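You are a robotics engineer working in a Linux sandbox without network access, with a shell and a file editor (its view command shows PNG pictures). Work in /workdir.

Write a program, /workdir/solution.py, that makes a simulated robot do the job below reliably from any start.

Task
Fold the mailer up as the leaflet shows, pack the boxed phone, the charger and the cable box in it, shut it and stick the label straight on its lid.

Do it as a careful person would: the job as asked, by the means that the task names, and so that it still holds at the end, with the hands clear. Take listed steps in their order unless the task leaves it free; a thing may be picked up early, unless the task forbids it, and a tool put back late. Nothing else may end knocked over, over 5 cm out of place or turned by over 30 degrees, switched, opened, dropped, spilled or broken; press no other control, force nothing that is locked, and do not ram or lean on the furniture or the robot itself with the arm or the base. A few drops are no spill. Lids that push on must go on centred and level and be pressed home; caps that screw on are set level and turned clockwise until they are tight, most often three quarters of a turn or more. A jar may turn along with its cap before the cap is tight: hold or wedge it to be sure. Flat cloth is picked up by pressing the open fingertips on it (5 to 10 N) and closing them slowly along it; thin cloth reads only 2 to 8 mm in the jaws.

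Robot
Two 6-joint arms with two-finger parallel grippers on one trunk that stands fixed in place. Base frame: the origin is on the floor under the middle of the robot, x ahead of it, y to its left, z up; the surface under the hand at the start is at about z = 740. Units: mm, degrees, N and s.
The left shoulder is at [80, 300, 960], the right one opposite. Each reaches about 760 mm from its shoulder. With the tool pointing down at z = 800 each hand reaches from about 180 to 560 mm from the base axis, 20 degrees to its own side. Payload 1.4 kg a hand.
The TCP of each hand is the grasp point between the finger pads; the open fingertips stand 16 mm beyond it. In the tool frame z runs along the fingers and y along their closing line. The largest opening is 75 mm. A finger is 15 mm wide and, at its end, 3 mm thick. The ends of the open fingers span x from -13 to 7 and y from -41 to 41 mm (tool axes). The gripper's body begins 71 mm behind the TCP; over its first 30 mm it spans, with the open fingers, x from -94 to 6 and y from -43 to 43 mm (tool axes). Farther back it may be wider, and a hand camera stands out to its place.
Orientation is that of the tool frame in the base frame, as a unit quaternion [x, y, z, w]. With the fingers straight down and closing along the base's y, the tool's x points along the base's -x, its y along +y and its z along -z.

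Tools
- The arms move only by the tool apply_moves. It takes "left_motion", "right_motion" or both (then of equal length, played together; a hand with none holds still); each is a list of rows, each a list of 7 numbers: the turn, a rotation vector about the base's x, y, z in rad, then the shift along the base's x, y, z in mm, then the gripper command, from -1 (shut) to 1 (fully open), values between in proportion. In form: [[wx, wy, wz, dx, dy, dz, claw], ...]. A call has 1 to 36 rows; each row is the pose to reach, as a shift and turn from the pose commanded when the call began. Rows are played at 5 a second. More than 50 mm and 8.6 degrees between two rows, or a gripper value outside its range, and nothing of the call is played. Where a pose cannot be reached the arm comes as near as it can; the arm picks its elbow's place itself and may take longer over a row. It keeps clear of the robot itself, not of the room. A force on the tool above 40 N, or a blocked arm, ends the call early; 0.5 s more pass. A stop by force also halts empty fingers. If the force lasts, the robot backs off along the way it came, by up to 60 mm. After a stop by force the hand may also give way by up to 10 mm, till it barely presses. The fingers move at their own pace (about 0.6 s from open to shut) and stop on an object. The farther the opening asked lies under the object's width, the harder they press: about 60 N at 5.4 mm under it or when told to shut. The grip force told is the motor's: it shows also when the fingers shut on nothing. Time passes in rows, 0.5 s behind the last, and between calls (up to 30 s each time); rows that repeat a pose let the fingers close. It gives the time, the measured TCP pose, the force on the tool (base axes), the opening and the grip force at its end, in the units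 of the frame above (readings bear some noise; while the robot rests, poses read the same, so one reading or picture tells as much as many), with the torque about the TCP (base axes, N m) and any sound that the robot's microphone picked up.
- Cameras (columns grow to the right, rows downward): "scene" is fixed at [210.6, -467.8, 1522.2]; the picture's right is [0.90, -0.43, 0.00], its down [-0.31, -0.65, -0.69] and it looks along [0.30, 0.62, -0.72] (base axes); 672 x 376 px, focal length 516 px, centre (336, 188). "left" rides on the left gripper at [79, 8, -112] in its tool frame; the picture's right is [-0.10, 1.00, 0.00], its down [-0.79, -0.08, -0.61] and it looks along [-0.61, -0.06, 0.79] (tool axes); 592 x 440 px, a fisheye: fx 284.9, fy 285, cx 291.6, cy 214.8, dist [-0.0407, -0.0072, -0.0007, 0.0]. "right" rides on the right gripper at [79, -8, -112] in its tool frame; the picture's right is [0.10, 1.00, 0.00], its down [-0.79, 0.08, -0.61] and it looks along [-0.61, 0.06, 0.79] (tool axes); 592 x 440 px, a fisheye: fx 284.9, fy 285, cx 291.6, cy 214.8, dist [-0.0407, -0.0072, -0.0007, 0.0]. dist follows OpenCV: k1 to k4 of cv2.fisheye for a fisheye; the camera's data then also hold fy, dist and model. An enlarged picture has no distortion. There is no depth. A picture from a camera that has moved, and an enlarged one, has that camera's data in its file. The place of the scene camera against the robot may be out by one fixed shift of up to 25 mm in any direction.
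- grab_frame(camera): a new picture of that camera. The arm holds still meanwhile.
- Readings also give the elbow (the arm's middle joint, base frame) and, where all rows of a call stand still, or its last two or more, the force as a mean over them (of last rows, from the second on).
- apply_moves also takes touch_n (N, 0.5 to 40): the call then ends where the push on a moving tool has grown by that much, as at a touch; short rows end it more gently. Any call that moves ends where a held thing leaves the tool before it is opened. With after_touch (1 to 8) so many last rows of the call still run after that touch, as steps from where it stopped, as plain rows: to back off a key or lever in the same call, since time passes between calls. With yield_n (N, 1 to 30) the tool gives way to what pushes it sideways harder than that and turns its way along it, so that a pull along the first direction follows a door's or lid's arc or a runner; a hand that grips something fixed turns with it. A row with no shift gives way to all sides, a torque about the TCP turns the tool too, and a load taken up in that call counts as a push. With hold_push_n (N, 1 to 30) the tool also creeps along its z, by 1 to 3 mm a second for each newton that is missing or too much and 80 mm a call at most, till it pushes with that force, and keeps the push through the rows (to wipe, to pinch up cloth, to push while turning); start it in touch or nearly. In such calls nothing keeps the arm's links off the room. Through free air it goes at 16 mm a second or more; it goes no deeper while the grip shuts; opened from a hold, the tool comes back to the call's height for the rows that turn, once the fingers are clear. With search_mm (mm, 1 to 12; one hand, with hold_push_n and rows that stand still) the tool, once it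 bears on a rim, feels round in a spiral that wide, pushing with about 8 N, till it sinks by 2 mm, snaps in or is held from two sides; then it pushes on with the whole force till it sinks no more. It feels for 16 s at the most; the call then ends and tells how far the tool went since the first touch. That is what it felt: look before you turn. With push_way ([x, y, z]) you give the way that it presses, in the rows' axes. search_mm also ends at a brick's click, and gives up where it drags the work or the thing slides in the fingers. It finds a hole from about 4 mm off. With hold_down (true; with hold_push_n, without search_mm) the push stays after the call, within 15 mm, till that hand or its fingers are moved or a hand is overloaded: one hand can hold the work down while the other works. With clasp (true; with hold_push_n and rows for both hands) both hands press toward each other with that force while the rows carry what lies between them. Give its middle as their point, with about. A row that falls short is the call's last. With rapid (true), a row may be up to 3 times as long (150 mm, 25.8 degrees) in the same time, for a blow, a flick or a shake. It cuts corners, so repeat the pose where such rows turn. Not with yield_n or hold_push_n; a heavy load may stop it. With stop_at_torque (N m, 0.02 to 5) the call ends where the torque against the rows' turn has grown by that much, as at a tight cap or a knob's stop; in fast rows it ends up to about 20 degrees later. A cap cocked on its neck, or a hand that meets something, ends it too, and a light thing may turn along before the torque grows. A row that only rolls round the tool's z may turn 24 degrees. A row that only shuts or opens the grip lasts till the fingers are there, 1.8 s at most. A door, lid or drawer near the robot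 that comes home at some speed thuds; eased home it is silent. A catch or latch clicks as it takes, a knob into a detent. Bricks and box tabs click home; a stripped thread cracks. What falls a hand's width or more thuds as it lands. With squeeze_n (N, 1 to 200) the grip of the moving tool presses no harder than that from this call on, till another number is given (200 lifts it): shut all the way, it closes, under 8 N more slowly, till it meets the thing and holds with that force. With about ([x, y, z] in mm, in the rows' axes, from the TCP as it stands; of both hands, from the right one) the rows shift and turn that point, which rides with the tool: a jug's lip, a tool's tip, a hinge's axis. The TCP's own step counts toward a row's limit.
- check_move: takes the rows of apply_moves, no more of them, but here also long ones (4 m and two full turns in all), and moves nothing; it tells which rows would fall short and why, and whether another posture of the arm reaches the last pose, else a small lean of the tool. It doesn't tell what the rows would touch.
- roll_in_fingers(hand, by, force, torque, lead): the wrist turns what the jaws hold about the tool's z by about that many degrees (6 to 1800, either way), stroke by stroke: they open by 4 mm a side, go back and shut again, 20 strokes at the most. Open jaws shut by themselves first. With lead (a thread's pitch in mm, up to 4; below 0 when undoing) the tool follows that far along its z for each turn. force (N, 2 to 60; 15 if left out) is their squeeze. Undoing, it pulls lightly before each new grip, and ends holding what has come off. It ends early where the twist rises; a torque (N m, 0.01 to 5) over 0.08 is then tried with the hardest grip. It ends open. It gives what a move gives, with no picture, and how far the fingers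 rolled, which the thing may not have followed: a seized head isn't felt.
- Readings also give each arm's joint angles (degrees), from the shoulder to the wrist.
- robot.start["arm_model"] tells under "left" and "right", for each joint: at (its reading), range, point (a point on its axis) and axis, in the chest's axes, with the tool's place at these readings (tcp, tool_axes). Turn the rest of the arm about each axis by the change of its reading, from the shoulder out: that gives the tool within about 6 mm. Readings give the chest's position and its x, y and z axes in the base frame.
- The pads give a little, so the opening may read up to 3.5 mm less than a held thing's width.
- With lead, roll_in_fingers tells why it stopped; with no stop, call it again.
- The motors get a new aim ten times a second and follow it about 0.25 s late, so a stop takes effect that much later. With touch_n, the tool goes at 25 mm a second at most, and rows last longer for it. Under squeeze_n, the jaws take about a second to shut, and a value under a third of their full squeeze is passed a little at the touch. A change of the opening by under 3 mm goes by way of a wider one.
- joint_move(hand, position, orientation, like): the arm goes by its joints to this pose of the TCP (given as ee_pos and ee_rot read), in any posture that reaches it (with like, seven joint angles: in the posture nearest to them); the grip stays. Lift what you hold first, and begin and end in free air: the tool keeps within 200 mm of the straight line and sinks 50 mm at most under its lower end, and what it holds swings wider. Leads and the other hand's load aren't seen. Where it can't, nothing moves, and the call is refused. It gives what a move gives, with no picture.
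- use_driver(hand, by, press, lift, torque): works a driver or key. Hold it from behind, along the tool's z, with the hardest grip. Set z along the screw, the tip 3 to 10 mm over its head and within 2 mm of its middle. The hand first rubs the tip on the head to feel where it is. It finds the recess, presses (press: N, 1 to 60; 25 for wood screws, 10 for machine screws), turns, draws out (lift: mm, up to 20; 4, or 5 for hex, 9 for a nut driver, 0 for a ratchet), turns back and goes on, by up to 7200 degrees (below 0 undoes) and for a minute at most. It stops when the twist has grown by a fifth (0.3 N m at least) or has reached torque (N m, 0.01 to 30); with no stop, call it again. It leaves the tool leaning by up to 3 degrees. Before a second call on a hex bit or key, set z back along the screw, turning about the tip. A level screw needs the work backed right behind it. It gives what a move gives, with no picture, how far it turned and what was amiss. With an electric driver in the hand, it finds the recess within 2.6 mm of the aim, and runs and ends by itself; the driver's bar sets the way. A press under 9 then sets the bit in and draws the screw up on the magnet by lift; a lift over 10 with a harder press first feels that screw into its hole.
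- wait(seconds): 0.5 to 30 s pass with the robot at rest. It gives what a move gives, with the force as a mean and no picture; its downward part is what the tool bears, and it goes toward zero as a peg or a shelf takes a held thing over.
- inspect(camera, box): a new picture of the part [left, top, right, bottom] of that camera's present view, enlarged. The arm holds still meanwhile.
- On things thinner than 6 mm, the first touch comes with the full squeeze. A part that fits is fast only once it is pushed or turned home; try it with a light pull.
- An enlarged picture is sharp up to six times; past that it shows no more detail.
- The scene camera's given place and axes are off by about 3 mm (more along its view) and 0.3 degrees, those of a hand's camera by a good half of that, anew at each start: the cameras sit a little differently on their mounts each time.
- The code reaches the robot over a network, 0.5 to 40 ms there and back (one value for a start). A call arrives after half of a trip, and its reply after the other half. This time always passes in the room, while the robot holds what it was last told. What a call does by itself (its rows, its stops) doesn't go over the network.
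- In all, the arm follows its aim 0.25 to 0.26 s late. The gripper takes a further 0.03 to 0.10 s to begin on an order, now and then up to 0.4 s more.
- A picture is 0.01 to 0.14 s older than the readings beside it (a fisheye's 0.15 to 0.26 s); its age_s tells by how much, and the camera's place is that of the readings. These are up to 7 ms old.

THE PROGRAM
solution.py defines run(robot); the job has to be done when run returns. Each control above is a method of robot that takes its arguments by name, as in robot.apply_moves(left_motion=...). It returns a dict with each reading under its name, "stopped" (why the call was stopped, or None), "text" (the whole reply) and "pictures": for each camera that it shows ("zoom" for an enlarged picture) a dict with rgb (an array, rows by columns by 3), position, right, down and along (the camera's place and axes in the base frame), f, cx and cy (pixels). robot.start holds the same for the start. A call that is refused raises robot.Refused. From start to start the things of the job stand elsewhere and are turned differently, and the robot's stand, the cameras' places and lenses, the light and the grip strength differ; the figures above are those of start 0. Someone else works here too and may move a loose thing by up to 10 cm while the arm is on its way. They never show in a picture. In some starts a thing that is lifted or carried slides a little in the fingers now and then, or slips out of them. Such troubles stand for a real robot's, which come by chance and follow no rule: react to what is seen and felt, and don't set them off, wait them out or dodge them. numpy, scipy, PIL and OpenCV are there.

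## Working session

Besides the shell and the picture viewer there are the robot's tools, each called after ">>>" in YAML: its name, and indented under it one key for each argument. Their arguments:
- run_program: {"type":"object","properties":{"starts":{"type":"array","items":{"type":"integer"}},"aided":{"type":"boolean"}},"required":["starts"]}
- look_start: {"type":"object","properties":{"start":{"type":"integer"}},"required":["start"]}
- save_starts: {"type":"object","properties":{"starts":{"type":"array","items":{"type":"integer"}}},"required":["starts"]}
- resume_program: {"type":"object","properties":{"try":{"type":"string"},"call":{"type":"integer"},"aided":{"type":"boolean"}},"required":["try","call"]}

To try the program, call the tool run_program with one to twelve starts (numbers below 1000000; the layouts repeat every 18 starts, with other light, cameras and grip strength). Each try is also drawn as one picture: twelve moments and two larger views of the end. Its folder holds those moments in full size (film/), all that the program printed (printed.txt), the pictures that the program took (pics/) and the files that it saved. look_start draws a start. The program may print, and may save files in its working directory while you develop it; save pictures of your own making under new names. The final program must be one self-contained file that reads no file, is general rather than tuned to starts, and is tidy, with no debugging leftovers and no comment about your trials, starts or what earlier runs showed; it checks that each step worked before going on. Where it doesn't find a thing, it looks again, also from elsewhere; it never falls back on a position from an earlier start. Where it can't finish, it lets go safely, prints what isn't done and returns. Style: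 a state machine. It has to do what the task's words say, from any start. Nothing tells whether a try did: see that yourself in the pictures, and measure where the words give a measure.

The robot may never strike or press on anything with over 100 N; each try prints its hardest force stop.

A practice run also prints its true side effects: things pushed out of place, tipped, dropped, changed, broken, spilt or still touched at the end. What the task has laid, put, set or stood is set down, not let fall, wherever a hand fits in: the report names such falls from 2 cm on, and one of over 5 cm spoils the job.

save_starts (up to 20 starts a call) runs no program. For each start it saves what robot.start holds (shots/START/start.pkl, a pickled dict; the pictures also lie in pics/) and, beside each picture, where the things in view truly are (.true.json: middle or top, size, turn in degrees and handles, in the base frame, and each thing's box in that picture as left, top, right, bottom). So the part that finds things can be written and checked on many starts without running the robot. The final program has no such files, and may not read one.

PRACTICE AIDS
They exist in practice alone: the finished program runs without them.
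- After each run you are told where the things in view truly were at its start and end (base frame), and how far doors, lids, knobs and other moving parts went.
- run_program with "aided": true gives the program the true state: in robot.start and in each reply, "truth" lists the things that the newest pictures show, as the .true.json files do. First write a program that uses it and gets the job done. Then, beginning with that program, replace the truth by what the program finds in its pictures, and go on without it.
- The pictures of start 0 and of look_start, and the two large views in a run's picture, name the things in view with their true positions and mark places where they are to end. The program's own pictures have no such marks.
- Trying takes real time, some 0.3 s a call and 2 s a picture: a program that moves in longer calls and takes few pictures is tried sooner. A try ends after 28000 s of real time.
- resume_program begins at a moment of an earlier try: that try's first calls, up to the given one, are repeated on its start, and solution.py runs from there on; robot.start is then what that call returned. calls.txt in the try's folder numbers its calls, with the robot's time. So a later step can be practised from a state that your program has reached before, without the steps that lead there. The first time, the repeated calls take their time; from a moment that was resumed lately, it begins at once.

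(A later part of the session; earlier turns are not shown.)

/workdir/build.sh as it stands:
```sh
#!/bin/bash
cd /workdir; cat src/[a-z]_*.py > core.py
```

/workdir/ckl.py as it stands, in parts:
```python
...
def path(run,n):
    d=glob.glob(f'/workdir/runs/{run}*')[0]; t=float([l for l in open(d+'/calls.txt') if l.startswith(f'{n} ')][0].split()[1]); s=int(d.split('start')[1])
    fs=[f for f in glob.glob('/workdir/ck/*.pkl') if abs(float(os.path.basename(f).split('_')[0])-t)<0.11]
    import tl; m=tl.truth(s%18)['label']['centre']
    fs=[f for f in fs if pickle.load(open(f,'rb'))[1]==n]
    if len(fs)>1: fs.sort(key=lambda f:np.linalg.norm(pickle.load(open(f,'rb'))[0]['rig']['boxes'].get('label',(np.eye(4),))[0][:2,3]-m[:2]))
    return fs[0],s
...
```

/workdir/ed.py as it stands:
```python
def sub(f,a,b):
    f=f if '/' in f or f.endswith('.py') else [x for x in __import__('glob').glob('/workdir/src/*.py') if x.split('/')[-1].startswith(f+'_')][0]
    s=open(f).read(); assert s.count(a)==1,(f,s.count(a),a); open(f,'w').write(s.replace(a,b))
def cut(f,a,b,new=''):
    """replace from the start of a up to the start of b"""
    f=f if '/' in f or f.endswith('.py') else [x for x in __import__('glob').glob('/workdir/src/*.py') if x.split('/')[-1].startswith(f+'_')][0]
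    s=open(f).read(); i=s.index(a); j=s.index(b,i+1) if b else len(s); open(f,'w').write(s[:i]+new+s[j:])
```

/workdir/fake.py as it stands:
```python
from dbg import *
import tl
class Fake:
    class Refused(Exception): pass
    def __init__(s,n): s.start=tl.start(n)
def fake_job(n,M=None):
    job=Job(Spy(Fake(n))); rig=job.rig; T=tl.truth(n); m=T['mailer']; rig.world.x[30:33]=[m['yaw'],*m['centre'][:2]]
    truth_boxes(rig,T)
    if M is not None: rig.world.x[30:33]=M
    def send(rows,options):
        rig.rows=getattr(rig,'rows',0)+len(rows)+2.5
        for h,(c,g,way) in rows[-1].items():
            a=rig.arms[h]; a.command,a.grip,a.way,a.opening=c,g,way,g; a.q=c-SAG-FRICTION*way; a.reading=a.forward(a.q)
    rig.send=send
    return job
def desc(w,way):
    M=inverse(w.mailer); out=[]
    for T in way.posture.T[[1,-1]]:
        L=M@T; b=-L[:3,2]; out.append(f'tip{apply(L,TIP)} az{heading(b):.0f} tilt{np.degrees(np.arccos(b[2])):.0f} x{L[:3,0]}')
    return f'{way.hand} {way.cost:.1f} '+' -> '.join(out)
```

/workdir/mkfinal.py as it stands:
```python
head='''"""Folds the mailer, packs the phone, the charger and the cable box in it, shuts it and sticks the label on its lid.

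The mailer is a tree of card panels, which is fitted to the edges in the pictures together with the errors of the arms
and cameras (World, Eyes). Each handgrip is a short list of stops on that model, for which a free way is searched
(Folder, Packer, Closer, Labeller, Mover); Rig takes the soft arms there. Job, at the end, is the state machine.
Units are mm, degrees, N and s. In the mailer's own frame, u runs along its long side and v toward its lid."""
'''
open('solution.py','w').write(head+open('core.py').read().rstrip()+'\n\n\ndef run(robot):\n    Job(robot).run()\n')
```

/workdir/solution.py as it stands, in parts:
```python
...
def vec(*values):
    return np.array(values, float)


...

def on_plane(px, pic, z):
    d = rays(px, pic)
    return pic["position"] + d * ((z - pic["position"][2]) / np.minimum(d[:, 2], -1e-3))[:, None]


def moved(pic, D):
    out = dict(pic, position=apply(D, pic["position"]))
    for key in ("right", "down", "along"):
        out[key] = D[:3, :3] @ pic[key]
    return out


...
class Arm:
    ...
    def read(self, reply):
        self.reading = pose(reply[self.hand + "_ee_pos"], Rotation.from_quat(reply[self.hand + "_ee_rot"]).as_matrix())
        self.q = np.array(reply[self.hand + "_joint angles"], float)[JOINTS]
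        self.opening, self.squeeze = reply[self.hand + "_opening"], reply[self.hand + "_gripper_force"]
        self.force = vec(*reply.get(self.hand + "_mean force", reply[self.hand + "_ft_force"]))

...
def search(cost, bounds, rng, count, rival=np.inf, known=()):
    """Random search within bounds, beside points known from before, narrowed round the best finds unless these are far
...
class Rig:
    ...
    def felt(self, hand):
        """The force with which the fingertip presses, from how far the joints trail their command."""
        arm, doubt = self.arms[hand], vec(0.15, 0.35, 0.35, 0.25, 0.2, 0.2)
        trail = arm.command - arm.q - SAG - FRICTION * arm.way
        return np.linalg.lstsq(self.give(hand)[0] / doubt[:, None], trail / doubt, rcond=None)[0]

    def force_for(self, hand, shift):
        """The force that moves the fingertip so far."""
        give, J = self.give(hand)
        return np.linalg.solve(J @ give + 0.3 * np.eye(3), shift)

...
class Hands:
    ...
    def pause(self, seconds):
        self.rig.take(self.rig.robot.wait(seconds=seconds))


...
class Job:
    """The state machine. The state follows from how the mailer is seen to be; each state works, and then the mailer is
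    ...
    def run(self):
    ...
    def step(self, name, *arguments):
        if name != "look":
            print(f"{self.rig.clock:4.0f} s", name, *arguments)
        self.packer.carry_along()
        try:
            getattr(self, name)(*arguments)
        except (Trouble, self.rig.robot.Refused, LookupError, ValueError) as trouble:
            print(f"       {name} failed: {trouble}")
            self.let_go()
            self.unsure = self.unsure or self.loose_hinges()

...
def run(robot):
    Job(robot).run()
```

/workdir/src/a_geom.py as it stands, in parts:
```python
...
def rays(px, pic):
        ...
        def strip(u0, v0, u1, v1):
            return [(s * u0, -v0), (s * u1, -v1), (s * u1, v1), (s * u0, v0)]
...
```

```bash
cd /workdir; sed -n 219,250p dbg.py | cut -c1-220; sed -n 228,238p src/e_rig.py; grep -n '\.force\b\|\.torque\b' src/b_arm.py src/e_rig.py | cut -c1-150
```

```text
def watched(job,troubles=3,until=None,again=2):
    """checkpoints, truth against estimate, recordings of every track"""
    rig=job.rig; r=rig.robot; w=job.world; e=job.eyes; left=[troubles]; last=[None]
    fit=w.fit
    def fitted(views,*a,**k): last[0]=fit(views,*a,**k); return last[0]
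    w.fit=fitted; track=e.track; view=rig.view; seen={}
    def viewed(*a,**k): v=view(*a,**k); seen.update(r.angles()); return v
    rig.view=viewed
    def tracked(views,moved=(1,3),**ranges):
        rec=dict(x=w.x.copy(),P=w.P.copy(),views=[pack_view(v) for v in views],moved=moved,ranges=ranges,true=r.angles(False),m=r.mailer(),marks=w.tip_marks,model=r.start['arm_model'],fresh=dict(seen)); ok='FAILED'
        try: track(views,moved,**ranges); ok=''
        finally:
            pickle.dump(rec,open(f'tr_{r.n:04d}.pkl','wb')); seen.clear()
            rig.log(f'  track {r.n} {ok} {last[0][0]:.0f}/{last[0][1]:.0f}',off_text(job))
            if ok: print(f'  track {r.n} {ok} {last[0][0]:.0f}/{last[0][1]:.0f}',off_text(job))
    e.track=tracked; step=job.step; let_go=job.let_go; slide=job.mover.slide
    def slid(route):
        a=r.mailer(); job.slides=getattr(job,'slides',0)+1
        if job.slides>12: raise KeyboardInterrupt
        try: slide(route)
        finally: print(f'  slide {a[3]},{a[0]},{a[1]} for {route[:14][-1].round().astype(int)} -> {r.mailer()[3]},{r.mailer()[0]},{r.mailer()[1]} #{r.n}',off_text(job))
    job.mover.slide=slid
    def let(): left[0]-=1; let_go()
    job.let_go=let
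    def stepped(*s):
        rig.log('=====',*s); n=r.n; step(*s)
        if s[0]=='look' or job.unsure is None:
            m=r.mailer(); print(f'{" ".join(getattr(job,"worked",s) if s[0]=="look" else s)}: {short({k:v for k,v in r.angles(False).items() if k[-1] not in job.done or k[:4]=="wing"})} m{m[3]},{m[0]},{m[1]}',off_text(jo
            if until and until(job): raise KeyboardInterrupt
        if s[0]!='look': job.worked=s
        if left[0]<=0 or job.unsure is None and job.state() and job.tries[job.state()]>=again: raise KeyboardInterrupt
    job.step=stepped
        return np.degrees(np.degrees(J.T) / 1000 / STIFFNESS[:, None]), J

    def felt(self, hand):
        """The force with which the fingertip presses, from how far the joints trail their command."""
        arm, doubt = self.arms[hand], vec(0.15, 0.35, 0.35, 0.25, 0.2, 0.2)
        trail = arm.command - arm.q - SAG - FRICTION * arm.way
        return np.linalg.lstsq(self.give(hand)[0] / doubt[:, None], trail / doubt, rcond=None)[0]

    def force_for(self, hand, shift):
        """The force that moves the fingertip so far."""
        give, J = self.give(hand)
src/b_arm.py:52:        self.force = vec(*reply.get(self.hand + "_mean force", reply[self.hand + "_ft_force"]))
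src/e_rig.py:18:        self.press, self.torque = vec(*press), vec(*torque)
src/e_rig.py:23:        return np.concatenate([self.torque, np.degrees(self.press)]) / 1000
src/e_rig.py:190:                                 last.press + (stop.press - last.press) * f, torque=last.torque + (stop.torque - last.torque) * f))
```

```bash
cd /workdir; export OMP_NUM_THREADS=1; python - <<'E'
from ed import *
cut('e', "    def felt(self, hand):", "    def force_for(", "")
cut('a', "def on_plane(", "def moved(", "")
sub('b', '''        self.force = vec(*reply.get(self.hand + "_mean force", reply[self.hand + "_ft_force"]))\n''', "")
sub('z', '''        try:
            getattr(self, name)(*arguments)
''', '''        try:
            self.folder.pause(0.5)
            getattr(self, name)(*arguments)
''')
E
./build.sh; python mkfinal.py; grep -n 'arm\.force\|\]\.force\b\|\.felt\|on_plane\|rays(' solution.py | cut -c1-120; python - <<'E'
import ast,re,collections,builtins,symtable
s=open('/workdir/solution.py').read(); t=ast.parse(s)
words=collections.Counter(re.findall(r'[A-Za-z_]\w*',s))
print('unused',[n.name for n in ast.walk(t) if isinstance(n,(ast.FunctionDef,ast.ClassDef)) and words[n.name]<2])
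import sys; sys.path.insert(0,'/workdir'); import solution
def walk(tb):
    for x in tb.get_symbols():
        if x.is_global() and x.is_referenced() and not hasattr(solution,x.get_name()) and not hasattr(builtins,x.get_name()): print('undefined',tb.get_name(),x.get_name())
    for c in tb.get_children(): walk(c)
walk(symtable.symtable(s,'s','exec'))
E
python - <<'E'
# the final file's own entry point, on a saved start with the kinematic stand-in: it must get through set-up and end in order
import sys; sys.path.insert(0,'/workdir')
from fake import Fake
import solution
solution.Job.PATIENCE=(-1,-1)
f=Fake(0)
try: solution.run(f)
except Exception as e:
    import traceback; print(traceback.format_exc()[-700:])
E
FOLDED=1 timeout 100 python t_job.py "[5]" | cut -c1-500; sed -n '/^    def run(self)/,/^    def loose_hinges/p' solution.py
```

```text
145:def rays(px, pic):
unused ['rays']
undefined top name
.grip if k < kept else stop.grip) for k, T in enumerate(poses)]}, 1 + 2 * (len(q) - kept < 3))
    ~~~~~~~~~~~^^^^^^^^^^^^^^^^^^^^^^^^^^^^^^^^^^^^^^^^^^^^^^^^^^^^^^^^^^^^^^^^^^^^^^^^^^^^^^^^^^^^^^^^^^^^^^^^^^^^^^^^^^^^^^^^^^
  File "/workdir/solution.py", line 1145, in follow
    self.play(plans, hold, **options)
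    ~~~~~~~~~^^^^^^^^^^^^^^^^^^^^^^^^
  File "/workdir/solution.py", line 1195, in play
    self.send(rows[first:first + 36], options)
    ~~~~~~~~~^^^^^^^^^^^^^^^^^^^^^^^^^^^^^^^^^
  File "/workdir/solution.py", line 1207, in send
    reply = self.robot.apply_moves(**motions, **options)
            ^^^^^^^^^^^^^^^^^^^^^^
AttributeError: 'Fake' object has no attribute 'apply_moves'

5:[-56 356 -121] packphone(3) packphone(0) packcharger(3) packcharger(0) packcable box(2) packcable box(0) fold_wingL(3) fold_wingR(4) shut(5) shut(4) press_lid(0) press_lid(0) take_label(5) lay_label(1) smooth_label(3) cpu36
    def run(self):
        while (state := self.state()) and self.tries[state] < self.TRIES and self.rig.clock < self.PATIENCE["lid" in self.done]:
            self.tries[state] += 1
            self.step(*state)
        self.labeller.carrier = None
        self.let_go()
        for hand in HANDS:
            with contextlib.suppress(Trouble, self.rig.robot.Refused):
                self.rig.park(hand)
        undone = [words for part, words in self.PARTS.items() if part not in self.done]
        print(f"Not done: {', '.join(undone)}." if undone else "The job is done.")

    def step(self, name, *arguments):
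        if name != "look":
            print(f"{self.rig.clock:4.0f} s", name, *arguments)
        self.packer.carry_along()
        try:
            self.folder.pause(0.5)
            getattr(self, name)(*arguments)
        except (Trouble, self.rig.robot.Refused, LookupError, ValueError) as trouble:
            print(f"       {name} failed: {trouble}")
            self.let_go()
            self.unsure = self.unsure or self.loose_hinges()

    def loose_hinges(self):
```

```bash
cd /workdir; sed -n 143,154p src/a_geom.py; python - <<'E'
from ed import *
cut('a', "def rays(", "def moved(", "")
E
./build.sh; python mkfinal.py; python - <<'E'
import ast,re,collections,sys
s=open('/workdir/solution.py').read(); words=collections.Counter(re.findall(r'[A-Za-z_]\w*',s))
print('unused',[n.name for n in ast.walk(ast.parse(s)) if isinstance(n,(ast.FunctionDef,ast.ClassDef)) and words[n.name]<2], 'rays' in words and [l.strip()[:80] for l in s.splitlines() if re.search(r'\brays\b',l)])
sys.path.insert(0,'/workdir'); import solution; print('imports')
E
cp solution.py old/solution_final_1752.py
```

```text
    if "dist" in pic:
        r = t = np.hypot(x, y) + 1e-9
        for _ in range(8):
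            t = np.minimum(r / np.polyval([*pic["dist"][::-1], 1], t * t), 1.7)
        x, y, z = x / r * np.sin(t), y / r * np.sin(t), np.cos(t)
    d = np.outer(x, pic["right"]) + np.outer(y, pic["down"]) + np.outer(z, pic["along"])
    return d / np.linalg.norm(d, axis=1)[:, None]


def moved(pic, D):
    out = dict(pic, position=apply(D, pic["position"]))
    for key in ("right", "down", "along"):
unused [] False
imports
```

>>> run_program:
  starts: [100,101,102,103,104,105,106,107,108,109,110,111]
  aided: false

```text
start 100: the program ran to its end; ended at 1302 s after 690 calls; force stops 1, the hardest at 40 N; side effects: none; picture: runs/098_start100/film.png
truly, at the start (base frame, mm): mailer middle [359.0, -2.0, 741.0], turned -91.0 degrees; boxed phone middle [293.0, 288.0, 750.0], turned -84.0 degrees; mailer inside top [363.0, -2.0, 743.0], turned -91.0 degrees; charger middle [450.0, 286.0, 753.0], turned 91.0 degrees; cable box middle [505.0, 185.0, 749.0], turned 11.0 degrees; label middle [465.0, -295.0, 815.0], turned -103.0 degrees; mailer right outer wall middle [357.0, -128.0, 741.0], turned to -0.0 degrees (shut 90.0, open 0.0); mailer right front ear middle [272.0, -118.0, 741.0], turned to -0.0 degrees (shut 90.0, open 0.0); mailer right wall top middle [357.0, -161.0, 741.0], turned to 0.0 degrees (shut 90.0, open 0.0); mailer right inner wall middle [356.0, -193.0, 741.0], turned to 0.0 degrees (shut 90.0, open 0.0); mailer front wall middle [273.0, 0.0, 741.0], turned to 0.0 degrees (shut 90.0, open 0.0); mailer right back ear middle [443.0, -122.0, 741.0], turned to 0.0 degrees (shut 90.0, open 0.0); mailer left inner wall middle [363.0, 189.0, 741.0], turned to 0.0 degrees (shut 90.0, open 0.0); mailer left wall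 top middle [362.0, 157.0, 741.0], turned to 0.0 degrees (shut 90.0, open 0.0); mailer back wall middle [447.0, -3.0, 741.0], turned to -0.0 degrees (shut 90.0, open 0.0); mailer left outer wall middle [362.0, 124.0, 741.0], turned to -0.0 degrees (shut 90.0, open 0.0)
truly, at the end (base frame, mm): mailer middle [289.0, 29.0, 741.0], turned -46.0 degrees; boxed phone middle [301.0, 43.0, 753.0], turned -138.0 degrees; mailer inside top [292.0, 32.0, 743.0], turned -46.0 degrees; charger middle [272.0, 79.0, 776.0], turned 42.0 degrees; cable box middle [316.0, 28.0, 772.0], turned 45.0 degrees; label middle [465.0, -295.0, 815.0], turned -103.0 degrees; mailer left lid wing middle [253.0, 114.0, 855.0], turned to 86.6 degrees (shut 90.0, open 0.0); air blower middle [257.0, -448.0, 797.0], turned -90.0 degrees; label feeder middle [505.0, -305.0, 777.0], turned -103.0 degrees; mailer lid middle [328.0, 66.0, 856.0], turned to 5.9 degrees (shut 90.0, open 0.0); mailer tuck flap middle [308.0, 47.0, 923.0], turned to 58.7 degrees (shut 90.0, open 0.0); mailer left back ear middle [248.0, 119.0, 770.0], turned to 89.5 degrees (shut 90.0, open 0.0); mailer left wall top middle [225.0, 97.0, 801.0], turned to 80.5 degrees (shut 90.0, open 0.0); mailer left outer wall middle [223.0, 99.0, 771.0], turned to 89.6 degrees (shut 90.0, open 0.0); mailer left inner wall middle [228.0, 94.0, 773.0], turned to 98.7 degrees (shut 90.0, open 0.0); mailer right front ear middle [329.0, -61.0, 771.0], turned to 89.5 degrees (shut 90.0, open 0.0)
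truly, parts that move: mailer right outer wall turns from 90 (shut) to 0 (open) degrees: -0 at the start, -0 to 90.4 on the way, 89.6 at the end; mailer right front ear turns from 90 (shut) to 0 (open) degrees: -0 at the start, -20.1 to 144.6 on the way, 89.5 at the end; mailer right wall top turns from 90 (shut) to 0 (open) degrees: 0 at the start, 0 to 98.2 on the way, 82.2 at the end; mailer right inner wall turns from 90 (shut) to 0 (open) degrees: 0 at the start, 0 to 109.1 on the way, 97 at the end; mailer front wall turns from 90 (shut) to 0 (open) degrees: 0 at the start, 0 to 145.4 on the way, 86.8 at the end; mailer right back ear turns from 90 (shut) to 0 (open) degrees: 0 at the start, -35.8 to 153.4 on the way, 89.5 at the end; mailer left inner wall turns from 90 (shut) to 0 (open) degrees: 0 at the start, -0.1 to 109.6 on the way, 98.7 at the end; mailer left wall top turns from 90 (shut) to 0 (open) degrees: 0 at the start, 0 to 99.2 on the way, 80.5 at the end
   0 s survey
  23 s lift_flap
 111 s raise_back
       raise_back failed: the move was stopped in row 6 (right hand): the force on the tool passed its limit at 40 N (the readings are from after the stop); the commanded pose is now the measured one
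 140 s raise_back
 194 s lift_front
 278 s crimp_back
 366 s raise_front
 431 s make_side R
 652 s make_side L
 791 s make_side L
 846 s pack phone
 880 s pack phone
 888 s pack charger
 923 s pack charger
 929 s pack cable box
 965 s pack cable box
 974 s fold_wing L
1028 s fold_wing R
1090 s shut
1166 s shut
       shut failed: the move fell short
       look failed: the mailer is not where or as it should be
       look failed: the mailer is not where or as it should be
       look failed: the mailer is not where or as it should be
       look failed: the mailer is not where or as it should be
       look failed: the mailer is not where or as it should be
       look failed: the mailer is not where or as it should be
       look failed: the mailer is not where or as it should be
Not done: shutting the mailer, sticking the label on.

start 101: the program ran to its end; ended at 1554 s after 828 calls; force stops 0; side effects: wm box is still touched; picture: runs/098_start101/film.png
truly, at the start (base frame, mm): mailer middle [536.0, 123.0, 741.0], turned 110.0 degrees; boxed phone middle [400.0, 369.0, 750.0], turned -60.0 degrees; mailer inside top [532.0, 122.0, 743.0], turned 110.0 degrees; charger middle [293.0, 243.0, 753.0], turned 167.0 degrees; cable box middle [574.0, 380.0, 749.0], turned -15.0 degrees; label middle [493.0, -227.0, 815.0], turned -73.0 degrees; mailer tuck flap middle [297.0, 38.0, 741.0], turned to -0.0 degrees (shut 90.0, open 0.0); mailer left lid wing middle [409.0, -36.0, 741.0], turned to 0.0 degrees (shut 90.0, open 0.0); mailer lid middle [374.0, 65.0, 741.0], turned to -0.0 degrees (shut 90.0, open 0.0); mailer right lid wing middle [337.0, 165.0, 741.0], turned to 0.0 degrees (shut 90.0, open 0.0); mailer left back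 ear middle [495.0, -17.0, 741.0], turned to 0.0 degrees (shut 90.0, open 0.0); mailer back wall middle [454.0, 94.0, 741.0], turned to -0.0 degrees (shut 90.0, open 0.0); mailer right back ear middle [416.0, 206.0, 741.0], turned to 0.0 degrees (shut 90.0, open 0.0); label feeder middle [532.0, -215.0, 777.0], turned -73.0 degrees; mailer left outer wall middle [579.0, 4.0, 741.0], turned to -0.0 degrees (shut 90.0, open 0.0); mailer left wall top middle [590.0, -26.0, 741.0], turned to 0.0 degrees (shut 90.0, open 0.0)
truly, at the end (base frame, mm): mailer middle [176.0, 26.0, 782.0], turned -90.0 degrees; boxed phone middle [195.0, 21.0, 758.0], turned -180.0 degrees; mailer inside top [179.0, 26.0, 779.0], turned -90.0 degrees; charger middle [219.0, 71.0, 757.0], turned -180.0 degrees; cable box middle [216.0, -5.0, 753.0], turned 0.0 degrees; label middle [493.0, -227.0, 815.0], turned -73.0 degrees; air blower middle [307.0, -398.0, 797.0], turned -90.0 degrees; mailer left lid wing middle [295.0, 114.0, 781.0], turned to 84.0 degrees (shut 90.0, open 0.0); mailer left wall top middle [234.0, 120.0, 798.0], turned to 81.4 degrees (shut 90.0, open 0.0); dust brush middle [307.0, -464.0, 780.0], turned -90.0 degrees; mailer right wall top middle [213.0, -117.0, 792.0], turned to 62.7 degrees (shut 90.0, open 0.0); mailer left outer wall middle [205.0, 123.0, 790.0], turned to 89.6 degrees (shut 90.0, open 0.0); mailer left inner wall middle [206.0, 116.0, 791.0], turned to 97.8 degrees (shut 90.0, open 0.0); mailer right inner wall middle [228.0, -91.0, 796.0], turned to 56.9 degrees (shut 90.0, open 0.0); yellow cloth middle [439.0, -447.0, 760.0], its own corners [[509.0, -484.0, 749.0], [435.0, -447.0, 741.0], [380.0, -459.0, 757.0], [415.0, -388.0, 752.0]],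 19% lying open; mailer right lid wing middle [296.0, -66.0, 780.0], turned to 69.0 degrees (shut 90.0, open 0.0)
truly, parts that move: mailer tuck flap turns from 90 (shut) to 0 (open) degrees: -0 at the start, -0.2 to 172 on the way, 103.6 at the end; mailer left lid wing turns from 90 (shut) to 0 (open) degrees: 0 at the start, -13.9 to 141.7 on the way, 84 at the end; mailer lid turns from 90 (shut) to 0 (open) degrees: -0 at the start, -52.6 to 40.4 on the way, 3.4 at the end; mailer right lid wing turns from 90 (shut) to 0 (open) degrees: 0 at the start, 0 to 141.4 on the way, 69 at the end; mailer left back ear turns from 90 (shut) to 0 (open) degrees: 0 at the start, -71.3 to 152.9 on the way, 89.5 at the end; mailer back wall turns from 90 (shut) to 0 (open) degrees: -0 at the start, -0 to 117.6 on the way, 90.1 at the end; mailer right back ear turns from 90 (shut) to 0 (open) degrees: 0 at the start, -71.3 to 149.2 on the way, 86.3 at the end; mailer left outer wall turns from 90 (shut) to 0 (open) degrees: -0 at the start, -0 to 90.4 on the way, 89.6 at the end
   0 s survey
  25 s lift_flap
  89 s raise_back
 147 s lift_front
       lift_front failed: the mailer is not where or as it should be
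 181 s lift_front
 270 s crimp_back
 349 s raise_front
 416 s make_side L
 580 s make_side R
       look failed: the mailer is not where or as it should be
 762 s seat_side R
 797 s make_side R
 837 s make_side R
 876 s seat_side R
 916 s pack phone
 953 s pack phone
 959 s pack charger
 992 s pack charger
1000 s pack cable box
1037 s pack cable box
1043 s fold_wing L
1095 s fold_wing L
1135 s fold_wing R
1228 s fold_wing R
1283 s fold_wing R
       look failed: the mailer is not where or as it should be
1352 s fold_wing R
1431 s shut
       look failed: the mailer is not where or as it should be
       look failed: the mailer is not where or as it should be
       look failed: the mailer is not where or as it should be
       look failed: the mailer is not where or as it should be
       look failed: the mailer is not where or as it should be
       look failed: the mailer is not where or as it should be
       look failed: the mailer is not where or as it should be
Not done: shutting the mailer, sticking the label on.

start 102: the program ran to its end; ended at 1254 s after 631 calls; force stops 2, the hardest at 40 N; side effects: none; picture: runs/098_start102/film.png
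truly, at the start (base frame, mm): mailer middle [263.0, 167.0, 741.0], turned -84.0 degrees; boxed phone middle [473.0, 369.0, 750.0], turned -78.0 degrees; mailer inside top [267.0, 167.0, 743.0], turned -84.0 degrees; charger middle [415.0, 500.0, 753.0], turned 158.0 degrees; cable box middle [643.0, 395.0, 749.0], turned 166.0 degrees; label middle [227.0, -164.0, 815.0], turned -118.0 degrees; mailer right wall top middle [279.0, 9.0, 741.0], turned to 0.0 degrees (shut 90.0, open 0.0); mailer right outer wall middle [276.0, 42.0, 741.0], turned to -0.0 degrees (shut 90.0, open 0.0); mailer right inner wall middle [282.0, -23.0, 741.0], turned to 0.0 degrees (shut 90.0, open 0.0); mailer left inner wall middle [244.0, 357.0, 741.0], turned to 0.0 degrees (shut 90.0, open 0.0); mailer right front ear middle [190.0, 41.0, 741.0], turned to -0.0 degrees (shut 90.0, open 0.0); mailer right back ear middle [360.0, 58.0, 741.0], turned to 0.0 degrees (shut 90.0, open 0.0); mailer left wall top middle [248.0, 325.0, 741.0], turned to 0.0 degrees (shut 90.0, open 0.0); mailer left outer wall middle [251.0, 292.0, 741.0], turned to -0.0 degrees (shut 90.0, open 0.0); mailer left back ear middle [337.0, 293.0, 741.0], turned to 0.0 degrees (shut 90.0, open 0.0); label feeder middle [263.0, -183.0, 777.0], turned -118.0 degrees
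truly, at the end (base frame, mm): mailer middle [361.0, 41.0, 741.0], turned -86.0 degrees; label middle [363.0, 24.0, 800.0], turned -85.0 degrees; label feeder middle [263.0, -183.0, 777.0], turned -118.0 degrees; air blower middle [207.0, -348.0, 797.0], turned -90.0 degrees; yellow cloth middle [339.0, -397.0, 760.0], its own corners [[409.0, -434.0, 749.0], [335.0, -397.0, 741.0], [280.0, -409.0, 757.0], [315.0, -338.0, 752.0]], 19% lying open; mailer left wall top middle [355.0, 134.0, 801.0], turned to 80.8 degrees (shut 90.0, open 0.0); mailer left front ear middle [320.0, 132.0, 772.0], turned to 89.5 degrees (shut 90.0, open 0.0); mailer left outer wall middle [354.0, 138.0, 771.0], turned to 89.6 degrees (shut 90.0, open 0.0); dust brush middle [207.0, -414.0, 780.0], turned -90.0 degrees; mailer left inner wall middle [355.0, 130.0, 773.0], turned to 98.4 degrees (shut 90.0, open 0.0); mailer left lid wing middle [355.0, 126.0, 776.0], turned to 89.0 degrees (shut 90.0, open 0.0); mailer right wall top middle [367.0, -52.0, 801.0], turned to 80.2 degrees (shut 90.0, open 0.0); mailer right front ear middle [332.0, -54.0, 772.0], turned to 89.5 degrees (shut 90.0, open 0.0); spray bottle middle [207.0, -480.0, 796.0], turned -90.0 degrees; mailer right outer wall middle [367.0, -55.0, 771.0], turned to 89.6 degrees (shut 90.0, open 0.0); mailer right inner wall middle [366.0, -48.0, 773.0], turned to 99.0 degrees (shut 90.0, open 0.0)
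truly, parts that move: mailer right wall top turns from 90 (shut) to 0 (open) degrees: 0 at the start, 0 to 99.1 on the way, 80.2 at the end; mailer right outer wall turns from 90 (shut) to 0 (open) degrees: -0 at the start, -0 to 90.4 on the way, 89.6 at the end; mailer right inner wall turns from 90 (shut) to 0 (open) degrees: 0 at the start, 0 to 109.4 on the way, 99 at the end; mailer left inner wall turns from 90 (shut) to 0 (open) degrees: 0 at the start, 0 to 109.6 on the way, 98.4 at the end; mailer right front ear turns from 90 (shut) to 0 (open) degrees: -0 at the start, -15.9 to 153.5 on the way, 89.5 at the end; mailer right back ear turns from 90 (shut) to 0 (open) degrees: 0 at the start, -77.4 to 151.1 on the way, 89.5 at the end; mailer left wall top turns from 90 (shut) to 0 (open) degrees: 0 at the start, 0 to 98.1 on the way, 80.8 at the end; mailer left outer wall turns from 90 (shut) to 0 (open) degrees: -0 at the start, -0 to 90.4 on the way, 89.6 at the end
   0 s survey
  24 s lift_flap
 102 s raise_back
 156 s lift_front
       lift_front failed: the move was stopped in row 12 (left hand): the force on the tool passed its limit at 40 N (the readings are from after the stop); the commanded pose is now the measured one
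 238 s crimp_back
 296 s raise_front
 354 s make_side L
 536 s make_side R
       make_side failed: the move was stopped in row 5 (right hand): the force on the tool passed its limit at 40 N (the readings are from after the stop); the commanded pose is now the measured one
 586 s make_side R
 778 s pack phone
 822 s pack phone
 830 s pack charger
 865 s pack charger
 868 s pack cable box
 890 s pack cable box
 920 s pack cable box
 926 s fold_wing L
 976 s fold_wing R
1062 s shut
1142 s press_lid
1144 s take_label
1177 s lay_label
1208 s smooth_label
The job is done.

start 103: the program ran to its end; ended at 1095 s after 642 calls; force stops 1, the hardest at 40 N; side effects: none; picture: runs/098_start103/film.png
truly, at the start (base frame, mm): mailer middle [465.0, -71.0, 741.0], turned -123.0 degrees; boxed phone middle [519.0, 201.0, 750.0], turned 71.0 degrees; mailer inside top [468.0, -74.0, 743.0], turned -123.0 degrees; charger middle [650.0, 252.0, 753.0], turned 180.0 degrees; cable box middle [656.0, 159.0, 749.0], turned 38.0 degrees; label middle [449.0, -421.0, 815.0], turned -102.0 degrees; mailer right front ear middle [328.0, -124.0, 741.0], turned to -0.0 degrees (shut 90.0, open 0.0); mailer right wall top middle [378.0, -204.0, 741.0], turned to 0.0 degrees (shut 90.0, open 0.0); mailer right outer wall middle [396.0, -177.0, 741.0], turned to -0.0 degrees (shut 90.0, open 0.0); mailer right inner wall middle [360.0, -232.0, 741.0], turned to 0.0 degrees (shut 90.0, open 0.0); mailer front wall middle [392.0, -24.0, 741.0], turned to 0.0 degrees (shut 90.0, open 0.0); mailer right back ear middle [472.0, -217.0, 741.0], turned to 0.0 degrees (shut 90.0, open 0.0); mailer back wall middle [538.0, -119.0, 741.0], turned to -0.0 degrees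 (shut 90.0, open 0.0); mailer left front ear middle [458.0, 75.0, 741.0], turned to -0.0 degrees (shut 90.0, open 0.0); mailer right lid wing middle [552.0, -255.0, 741.0], turned to 0.0 degrees (shut 90.0, open 0.0); sleeve middle [585.0, 560.0, 781.0], turned -90.0 degrees
truly, at the end (base frame, mm): mailer middle [403.0, -31.0, 741.0], turned -88.0 degrees; boxed phone middle [407.0, -29.0, 753.0], turned 1.0 degrees; mailer inside top [407.0, -31.0, 743.0], turned -88.0 degrees; charger middle [500.0, 252.0, 753.0], turned 179.0 degrees; cable box middle [656.0, 159.0, 749.0], turned 38.0 degrees; label middle [449.0, -421.0, 815.0], turned -102.0 degrees; mailer right wall top middle [406.0, -125.0, 801.0], turned to 84.0 degrees (shut 90.0, open 0.0); mailer right outer wall middle [406.0, -128.0, 771.0], turned to 89.5 degrees (shut 90.0, open 0.0); mailer right lid wing middle [491.0, -135.0, 852.0], turned to -0.2 degrees (shut 90.0, open 0.0); label feeder middle [489.0, -429.0, 777.0], turned -102.0 degrees; mailer left wall top middle [400.0, 62.0, 801.0], turned to 80.4 degrees (shut 90.0, open 0.0); mailer left lid wing middle [485.0, 78.0, 852.0], turned to -0.6 degrees (shut 90.0, open 0.0); mailer left outer wall middle [400.0, 65.0, 771.0], turned to 89.6 degrees (shut 90.0, open 0.0); mailer left inner wall middle [401.0, 58.0, 773.0], turned to 98.8 degrees (shut 90.0, open 0.0); mailer front wall middle [345.0, -33.0, 771.0], turned to 87.6 degrees (shut 90.0, open 0.0); air blower middle [357.0, -548.0, 797.0], turned -90.0 degrees
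truly, parts that move: mailer right front ear turns from 90 (shut) to 0 (open) degrees: -0 at the start, -23 to 144.6 on the way, 89.5 at the end; mailer right wall top turns from 90 (shut) to 0 (open) degrees: 0 at the start, 0 to 98.6 on the way, 84 at the end; mailer right outer wall turns from 90 (shut) to 0 (open) degrees: -0 at the start, -0 to 90.4 on the way, 89.5 at the end; mailer right inner wall turns from 90 (shut) to 0 (open) degrees: 0 at the start, 0 to 108.4 on the way, 95.3 at the end; mailer front wall turns from 90 (shut) to 0 (open) degrees: 0 at the start, 0 to 146.5 on the way, 87.6 at the end; mailer right back ear turns from 90 (shut) to 0 (open) degrees: 0 at the start, -50.7 to 149 on the way, 89.5 at the end; mailer back wall turns from 90 (shut) to 0 (open) degrees: -0 at the start, -0.1 to 123.5 on the way, 86.3 at the end; mailer left front ear turns from 90 (shut) to 0 (open) degrees: -0 at the start, -23 to 146.6 on the way, 89.5 at the end
   0 s survey
       survey failed: not found: cable box
  24 s survey
  52 s lift_flap
 134 s raise_back
       raise_back failed: the move was stopped in row 5 (right hand): the force on the tool passed its limit at 40 N (the readings are from after the stop); the commanded pose is now the measured one
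 162 s raise_back
 214 s lift_front
 304 s crimp_back
 362 s raise_front
 421 s make_side R
 634 s make_side L
 813 s pack phone
       pack failed: the fingers have missed the phone
 842 s pack phone
 877 s pack phone
 883 s pack charger
       pack failed: the fingers have missed the charger
 912 s pack charger
       pack failed: the fingers have missed the charger
 941 s pack charger
       pack failed: the fingers have missed the charger
 974 s pack charger
       pack failed: the fingers have missed the charger
1008 s pack charger
       pack failed: the fingers have missed the charger
1035 s pack charger
       pack failed: the charger does not stay in its place
1064 s pack charger
Not done: packing the charger, packing the cable box, shutting the mailer, sticking the label on.

start 104: the program ran to its end; ended at 1331 s after 682 calls; force stops 0; side effects: none; picture: runs/098_start104/film.png
truly, at the start (base frame, mm): mailer middle [352.0, -63.0, 741.0], turned 14.0 degrees; boxed phone middle [299.0, 326.0, 750.0], turned -86.0 degrees; mailer inside top [351.0, -59.0, 743.0], turned 14.0 degrees; charger middle [501.0, 255.0, 753.0], turned -21.0 degrees; cable box middle [525.0, 396.0, 749.0], turned -116.0 degrees; label middle [224.0, -308.0, 815.0], turned -119.0 degrees; mailer tuck flap middle [291.0, 184.0, 741.0], turned to -0.0 degrees (shut 90.0, open 0.0); mailer lid middle [310.0, 105.0, 741.0], turned to -0.0 degrees (shut 90.0, open 0.0); mailer right lid wing middle [414.0, 131.0, 741.0], turned to 0.0 degrees (shut 90.0, open 0.0); mailer left outer wall middle [229.0, -93.0, 741.0], turned to -0.0 degrees (shut 90.0, open 0.0); mailer left wall top middle [198.0, -101.0, 741.0], turned to -0.0 degrees (shut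 90.0, open 0.0); mailer left back ear middle [216.0, -8.0, 741.0], turned to 0.0 degrees (shut 90.0, open 0.0); mailer left inner wall middle [166.0, -108.0, 741.0], turned to 0.0 degrees (shut 90.0, open 0.0); mailer left front ear middle [257.0, -174.0, 741.0], turned to -0.0 degrees (shut 90.0, open 0.0); mailer back wall middle [331.0, 22.0, 741.0], turned to -0.0 degrees (shut 90.0, open 0.0); mailer left lid wing middle [207.0, 80.0, 741.0], turned to 0.0 degrees (shut 90.0, open 0.0)
truly, at the end (base frame, mm): mailer middle [378.0, -28.0, 741.0], turned -91.0 degrees; label middle [378.0, -47.0, 800.0], turned 89.0 degrees; label feeder middle [260.0, -328.0, 777.0], turned -119.0 degrees; mailer right wall top middle [376.0, -121.0, 801.0], turned to 80.2 degrees (shut 90.0, open 0.0); mailer right front ear middle [341.0, -120.0, 772.0], turned to 89.5 degrees (shut 90.0, open 0.0); mailer right outer wall middle [376.0, -124.0, 771.0], turned to 89.6 degrees (shut 90.0, open 0.0); mailer right inner wall middle [376.0, -117.0, 773.0], turned to 99.0 degrees (shut 90.0, open 0.0); air blower middle [207.0, -448.0, 797.0], turned -90.0 degrees; mailer right lid wing middle [376.0, -113.0, 776.0], turned to 90.5 degrees (shut 90.0, open 0.0); mailer left wall top middle [380.0, 65.0, 801.0], turned to 80.8 degrees (shut 90.0, open 0.0); yellow cloth middle [339.0, -497.0, 760.0], its own corners [[409.0, -534.0, 749.0], [335.0, -497.0, 741.0], [280.0, -509.0, 757.0], [315.0, -438.0, 752.0]], 19% lying open; mailer left front ear middle [346.0, 66.0, 772.0], turned to 89.5 degrees (shut 90.0, open 0.0); mailer left outer wall middle [380.0, 69.0, 771.0], turned to 89.6 degrees (shut 90.0, open 0.0); mailer left inner wall middle [380.0, 61.0, 773.0], turned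 to 98.4 degrees (shut 90.0, open 0.0); mailer left lid wing middle [380.0, 57.0, 776.0], turned to 89.1 degrees (shut 90.0, open 0.0); dust brush middle [207.0, -514.0, 780.0], turned -90.0 degrees
truly, parts that move: mailer tuck flap turns from 90 (shut) to 0 (open) degrees: -0 at the start, -0 to 125.4 on the way, 88.4 at the end; mailer lid turns from 90 (shut) to 0 (open) degrees: -0 at the start, -52.9 to 91.1 on the way, 91.1 at the end; mailer right lid wing turns from 90 (shut) to 0 (open) degrees: 0 at the start, -1.2 to 154.2 on the way, 90.5 at the end; mailer left outer wall turns from 90 (shut) to 0 (open) degrees: -0 at the start, -0 to 90.4 on the way, 89.6 at the end; mailer left wall top turns from 90 (shut) to 0 (open) degrees: -0 at the start, -0 to 98.2 on the way, 80.8 at the end; mailer left back ear turns from 90 (shut) to 0 (open) degrees: 0 at the start, -71.2 to 142.9 on the way, 89.5 at the end; mailer left inner wall turns from 90 (shut) to 0 (open) degrees: 0 at the start, 0 to 109.1 on the way, 98.4 at the end; mailer left front ear turns from 90 (shut) to 0 (open) degrees: -0 at the start, -14.4 to 145.8 on the way, 89.5 at the end
   0 s survey
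  23 s lift_flap
 104 s raise_back
 158 s lift_front
 250 s crimp_back
 310 s raise_front
 371 s make_side L
 585 s make_side R
 750 s pack phone
 784 s pack phone
 790 s pack charger
 829 s pack charger
 834 s pack cable box
 867 s pack cable box
 874 s fold_wing L
 925 s fold_wing L
 994 s fold_wing R
1061 s shut
1130 s shut
1205 s press_lid
1207 s take_label
1235 s lay_label
1282 s smooth_label
The job is done.

start 105: the program ran to its end; ended at 1164 s after 610 calls; force stops 0; side effects: none; picture: runs/098_start105/film.png
truly, at the start (base frame, mm): mailer middle [368.0, -25.0, 741.0], turned -97.0 degrees; boxed phone middle [305.0, 248.0, 750.0], turned 85.0 degrees; mailer inside top [372.0, -25.0, 743.0], turned -97.0 degrees; charger middle [595.0, 156.0, 753.0], turned 7.0 degrees; cable box middle [524.0, 247.0, 749.0], turned 107.0 degrees; label middle [393.0, -336.0, 815.0], turned -78.0 degrees; mailer right front ear middle [269.0, -132.0, 741.0], turned to -0.0 degrees (shut 90.0, open 0.0); mailer right outer wall middle [353.0, -150.0, 741.0], turned to -0.0 degrees (shut 90.0, open 0.0); mailer front wall middle [282.0, -14.0, 741.0], turned to 0.0 degrees (shut 90.0, open 0.0); mailer right wall top middle [349.0, -183.0, 741.0], turned to 0.0 degrees (shut 90.0, open 0.0); mailer right inner wall middle [345.0, -215.0, 741.0], turned to 0.0 degrees (shut 90.0, open 0.0); mailer right back ear middle [439.0, -153.0, 741.0], turned to 0.0 degrees (shut 90.0, open 0.0); mailer left front ear middle [297.0, 103.0, 741.0], turned to -0.0 degrees (shut 90.0, open 0.0); mailer back wall middle [455.0, -35.0, 741.0], turned to -0.0 degrees (shut 90.0, open 0.0); mailer left inner wall middle [391.0, 165.0, 741.0], turned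 to 0.0 degrees (shut 90.0, open 0.0); mailer left wall top middle [387.0, 133.0, 741.0], turned to 0.0 degrees (shut 90.0, open 0.0)
truly, at the end (base frame, mm): mailer middle [387.0, -30.0, 741.0], turned -92.0 degrees; boxed phone middle [305.0, 248.0, 750.0], turned 85.0 degrees; mailer inside top [391.0, -30.0, 743.0], turned -92.0 degrees; charger middle [595.0, 156.0, 753.0], turned 7.0 degrees; cable box middle [524.0, 247.0, 749.0], turned 107.0 degrees; label middle [393.0, -336.0, 815.0], turned -78.0 degrees; label feeder middle [433.0, -328.0, 777.0], turned -78.0 degrees; mailer right inner wall middle [381.0, -221.0, 746.0], turned to 0.3 degrees (shut 90.0, open 0.0); mailer right front ear middle [322.0, -146.0, 769.0], turned to 0.6 degrees (shut 90.0, open 0.0); mailer right wall top middle [382.0, -188.0, 744.0], turned to 0.3 degrees (shut 90.0, open 0.0); mailer left inner wall middle [391.0, 115.0, 821.0], turned to 1.0 degrees (shut 90.0, open 0.0); mailer right lid wing middle [478.0, -139.0, 848.0], turned to 0.3 degrees (shut 90.0, open 0.0); mailer right outer wall middle [383.0, -156.0, 743.0], turned to 2.3 degrees (shut 90.0, open 0.0); mailer left wall top middle [391.0, 105.0, 791.0], turned to 19.9 degrees (shut 90.0, open 0.0); mailer right back ear middle [461.0, -143.0, 768.0], turned to -43.4 degrees (shut 90.0, open 0.0); air blower middle [257.0, -498.0, 797.0], turned -90.0 degrees
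truly, parts that move: mailer right front ear turns from 90 (shut) to 0 (open) degrees: -0 at the start, -12.6 to 0.6 on the way, 0.6 at the end; mailer right outer wall turns from 90 (shut) to 0 (open) degrees: -0 at the start, -0 to 12.9 on the way, 2.3 at the end; mailer front wall turns from 90 (shut) to 0 (open) degrees: 0 at the start, 0 to 142.4 on the way, 82 at the end; mailer right wall top turns from 90 (shut) to 0 (open) degrees: 0 at the start, 0 to 4.1 on the way, 0.3 at the end; mailer right inner wall turns from 90 (shut) to 0 (open) degrees: 0 at the start, 0 to 1 on the way, 0.3 at the end; mailer right back ear turns from 90 (shut) to 0 (open) degrees: 0 at the start, -78.8 to 0.1 on the way, -43.4 at the end; mailer left front ear turns from 90 (shut) to 0 (open) degrees: -0 at the start, -12.6 to 136.4 on the way, 80.4 at the end; mailer back wall turns from 90 (shut) to 0 (open) degrees: -0 at the start, -0.1 to 162.8 on the way, 84.1 at the end
   0 s survey
  23 s lift_flap
 104 s raise_back
 161 s lift_front
 245 s crimp_back
       crimp_back failed: the left arm cannot reach [515.  45. 980.]
       look failed: the mailer is not where or as it should be
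 316 s crimp_back
 506 s raise_front
 595 s make_side L
 795 s make_side L
 859 s make_side L
 925 s make_side L
 970 s make_side L
1042 s make_side L
1089 s make_side L
Not done: folding the left side, folding the right side, packing the phone, packing the charger, packing the cable box, shutting the mailer, sticking the label on.

start 106: the program ran to its end; ended at 1675 s after 817 calls; force stops 0; side effects: none; picture: runs/098_start106/film.png
truly, at the start (base frame, mm): mailer middle [467.0, 133.0, 741.0], turned -100.0 degrees; boxed phone middle [614.0, 490.0, 750.0], turned -148.0 degrees; mailer inside top [471.0, 132.0, 743.0], turned -100.0 degrees; charger middle [382.0, 364.0, 753.0], turned -105.0 degrees; cable box middle [728.0, 329.0, 749.0], turned 109.0 degrees; label middle [566.0, -164.0, 815.0], turned -86.0 degrees; mailer left front ear middle [403.0, 264.0, 741.0], turned to -0.0 degrees (shut 90.0, open 0.0); mailer front wall middle [382.0, 148.0, 741.0], turned to 0.0 degrees (shut 90.0, open 0.0); mailer right front ear middle [363.0, 31.0, 741.0], turned to -0.0 degrees (shut 90.0, open 0.0); mailer left outer wall middle [489.0, 257.0, 741.0], turned to -0.0 degrees (shut 90.0, open 0.0); mailer left wall top middle [494.0, 289.0, 741.0], turned to 0.0 degrees (shut 90.0, open 0.0); mailer right wall top middle [440.0, -24.0, 741.0], turned to 0.0 degrees (shut 90.0, open 0.0); mailer right outer wall middle [446.0, 9.0, 741.0], turned to -0.0 degrees (shut 90.0, open 0.0); mailer right inner wall middle [434.0, -56.0, 741.0], turned to 0.0 degrees (shut 90.0, open 0.0); mailer left inner wall middle [500.0, 321.0, 741.0], turned to 0.0 degrees (shut 90.0, open 0.0); mailer left back ear middle [572.0, 235.0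, 741.0], turned to 0.0 degrees (shut 90.0, open 0.0)
truly, at the end (base frame, mm): label middle [381.0, 6.0, 800.0], turned -97.0 degrees; air blower middle [357.0, -348.0, 797.0], turned -90.0 degrees; dust brush middle [357.0, -414.0, 780.0], turned -90.0 degrees; mailer left wall top middle [379.0, 122.0, 801.0], turned to 80.5 degrees (shut 90.0, open 0.0); mailer left front ear middle [346.0, 125.0, 771.0], turned to 89.5 degrees (shut 90.0, open 0.0); mailer left outer wall middle [379.0, 125.0, 771.0], turned to 89.6 degrees (shut 90.0, open 0.0); mailer left inner wall middle [379.0, 118.0, 773.0], turned to 98.7 degrees (shut 90.0, open 0.0); mailer left lid wing middle [379.0, 114.0, 776.0], turned to 89.0 degrees (shut 90.0, open 0.0); spray bottle middle [357.0, -480.0, 796.0], turned -90.0 degrees; mailer right wall top middle [364.0, -64.0, 801.0], turned to 81.1 degrees (shut 90.0, open 0.0); yellow cloth middle [489.0, -397.0, 760.0], its own corners [[559.0, -434.0, 749.0], [485.0, -397.0, 741.0], [430.0, -409.0, 757.0], [465.0, -338.0, 752.0]], 19% lying open; mailer right outer wall middle [364.0, -67.0, 771.0], turned to 89.6 degrees (shut 90.0, open 0.0); mailer right inner wall middle [364.0, -60.0, 773.0], turned to 98.2 degrees (shut 90.0, open 0.0); mailer right lid wing middle [365.0, -56.0, 776.0], turned to 89.0 degrees (shut 90.0, open 0.0); mailer lid middle [372.0, 29.0, 798.0], turned to 91.1 degrees (shut 90.0, open 0.0); mailer front wall middle [313.0, 34.0, 771.0], turned to 87.0 degrees (shut 90.0, open 0.0)
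truly, parts that move: mailer left front ear turns from 90 (shut) to 0 (open) degrees: -0 at the start, -9.7 to 143.8 on the way, 89.5 at the end; mailer front wall turns from 90 (shut) to 0 (open) degrees: 0 at the start, -0.9 to 141.1 on the way, 87 at the end; mailer right front ear turns from 90 (shut) to 0 (open) degrees: -0 at the start, -9.7 to 154.1 on the way, 89.5 at the end; mailer left outer wall turns from 90 (shut) to 0 (open) degrees: -0 at the start, -0.1 to 90.4 on the way, 89.6 at the end; mailer left wall top turns from 90 (shut) to 0 (open) degrees: 0 at the start, 0 to 99.3 on the way, 80.5 at the end; mailer right wall top turns from 90 (shut) to 0 (open) degrees: 0 at the start, 0 to 98.8 on the way, 81.1 at the end; mailer right outer wall turns from 90 (shut) to 0 (open) degrees: -0 at the start, -0 to 90.5 on the way, 89.6 at the end; mailer right inner wall turns from 90 (shut) to 0 (open) degrees: 0 at the start, 0 to 109.2 on the way, 98.2 at the end
   0 s survey
  23 s lift_flap
 141 s raise_back
 203 s lift_front
 408 s crimp_back
 490 s raise_front
 588 s raise_front
 680 s raise_front
 757 s make_side R
       make_side failed: there is no free way for the right hand
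 792 s make_side R
 948 s make_side R
 998 s make_side L
1156 s pack phone
1191 s pack phone
1229 s pack phone
1236 s pack charger
1265 s pack charger
1270 s pack cable box
1301 s pack cable box
1334 s pack cable box
1339 s fold_wing L
1392 s fold_wing R
1456 s shut
1530 s press_lid
1532 s take_label
1577 s lay_label
1612 s smooth_label
The job is done.

start 107: the program ran to its end; ended at 1457 s after 736 calls; force stops 1, the hardest at 40 N; side effects: none; picture: runs/098_start107/film.png
truly, at the start (base frame, mm): mailer middle [272.0, 4.0, 741.0], turned -114.0 degrees; boxed phone middle [386.0, 289.0, 750.0], turned -13.0 degrees; mailer inside top [276.0, 3.0, 743.0], turned -114.0 degrees; charger middle [600.0, 199.0, 753.0], turned 106.0 degrees; cable box middle [498.0, 134.0, 749.0], turned 142.0 degrees; label middle [430.0, -373.0, 815.0], turned -97.0 degrees; mailer back wall middle [352.0, -31.0, 741.0], turned to -0.0 degrees (shut 90.0, open 0.0); mailer right back ear middle [303.0, -139.0, 741.0], turned to 0.0 degrees (shut 90.0, open 0.0); mailer right outer wall middle [221.0, -111.0, 741.0], turned to -0.0 degrees (shut 90.0, open 0.0); mailer lid middle [430.0, -65.0, 741.0], turned to -0.0 degrees (shut 90.0, open 0.0); mailer right lid wing middle [388.0, -163.0, 741.0], turned to 0.0 degrees (shut 90.0, open 0.0); mailer right wall top middle [208.0, -141.0, 741.0], turned to 0.0 degrees (shut 90.0, open 0.0); mailer right inner wall middle [195.0, -171.0, 741.0], turned to 0.0 degrees (shut 90.0, open 0.0); mailer left wall top middle [336.0, 150.0, 741.0], turned to 0.0 degrees (shut 90.0, open 0.0); mailer left outer wall middle [323.0, 120.0, 741.0], turned to -0.0 degrees (shut 90.0, open 0.0); mailer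 left front ear middle [242.0, 147.0, 741.0], turned to -0.0 degrees (shut 90.0, open 0.0)
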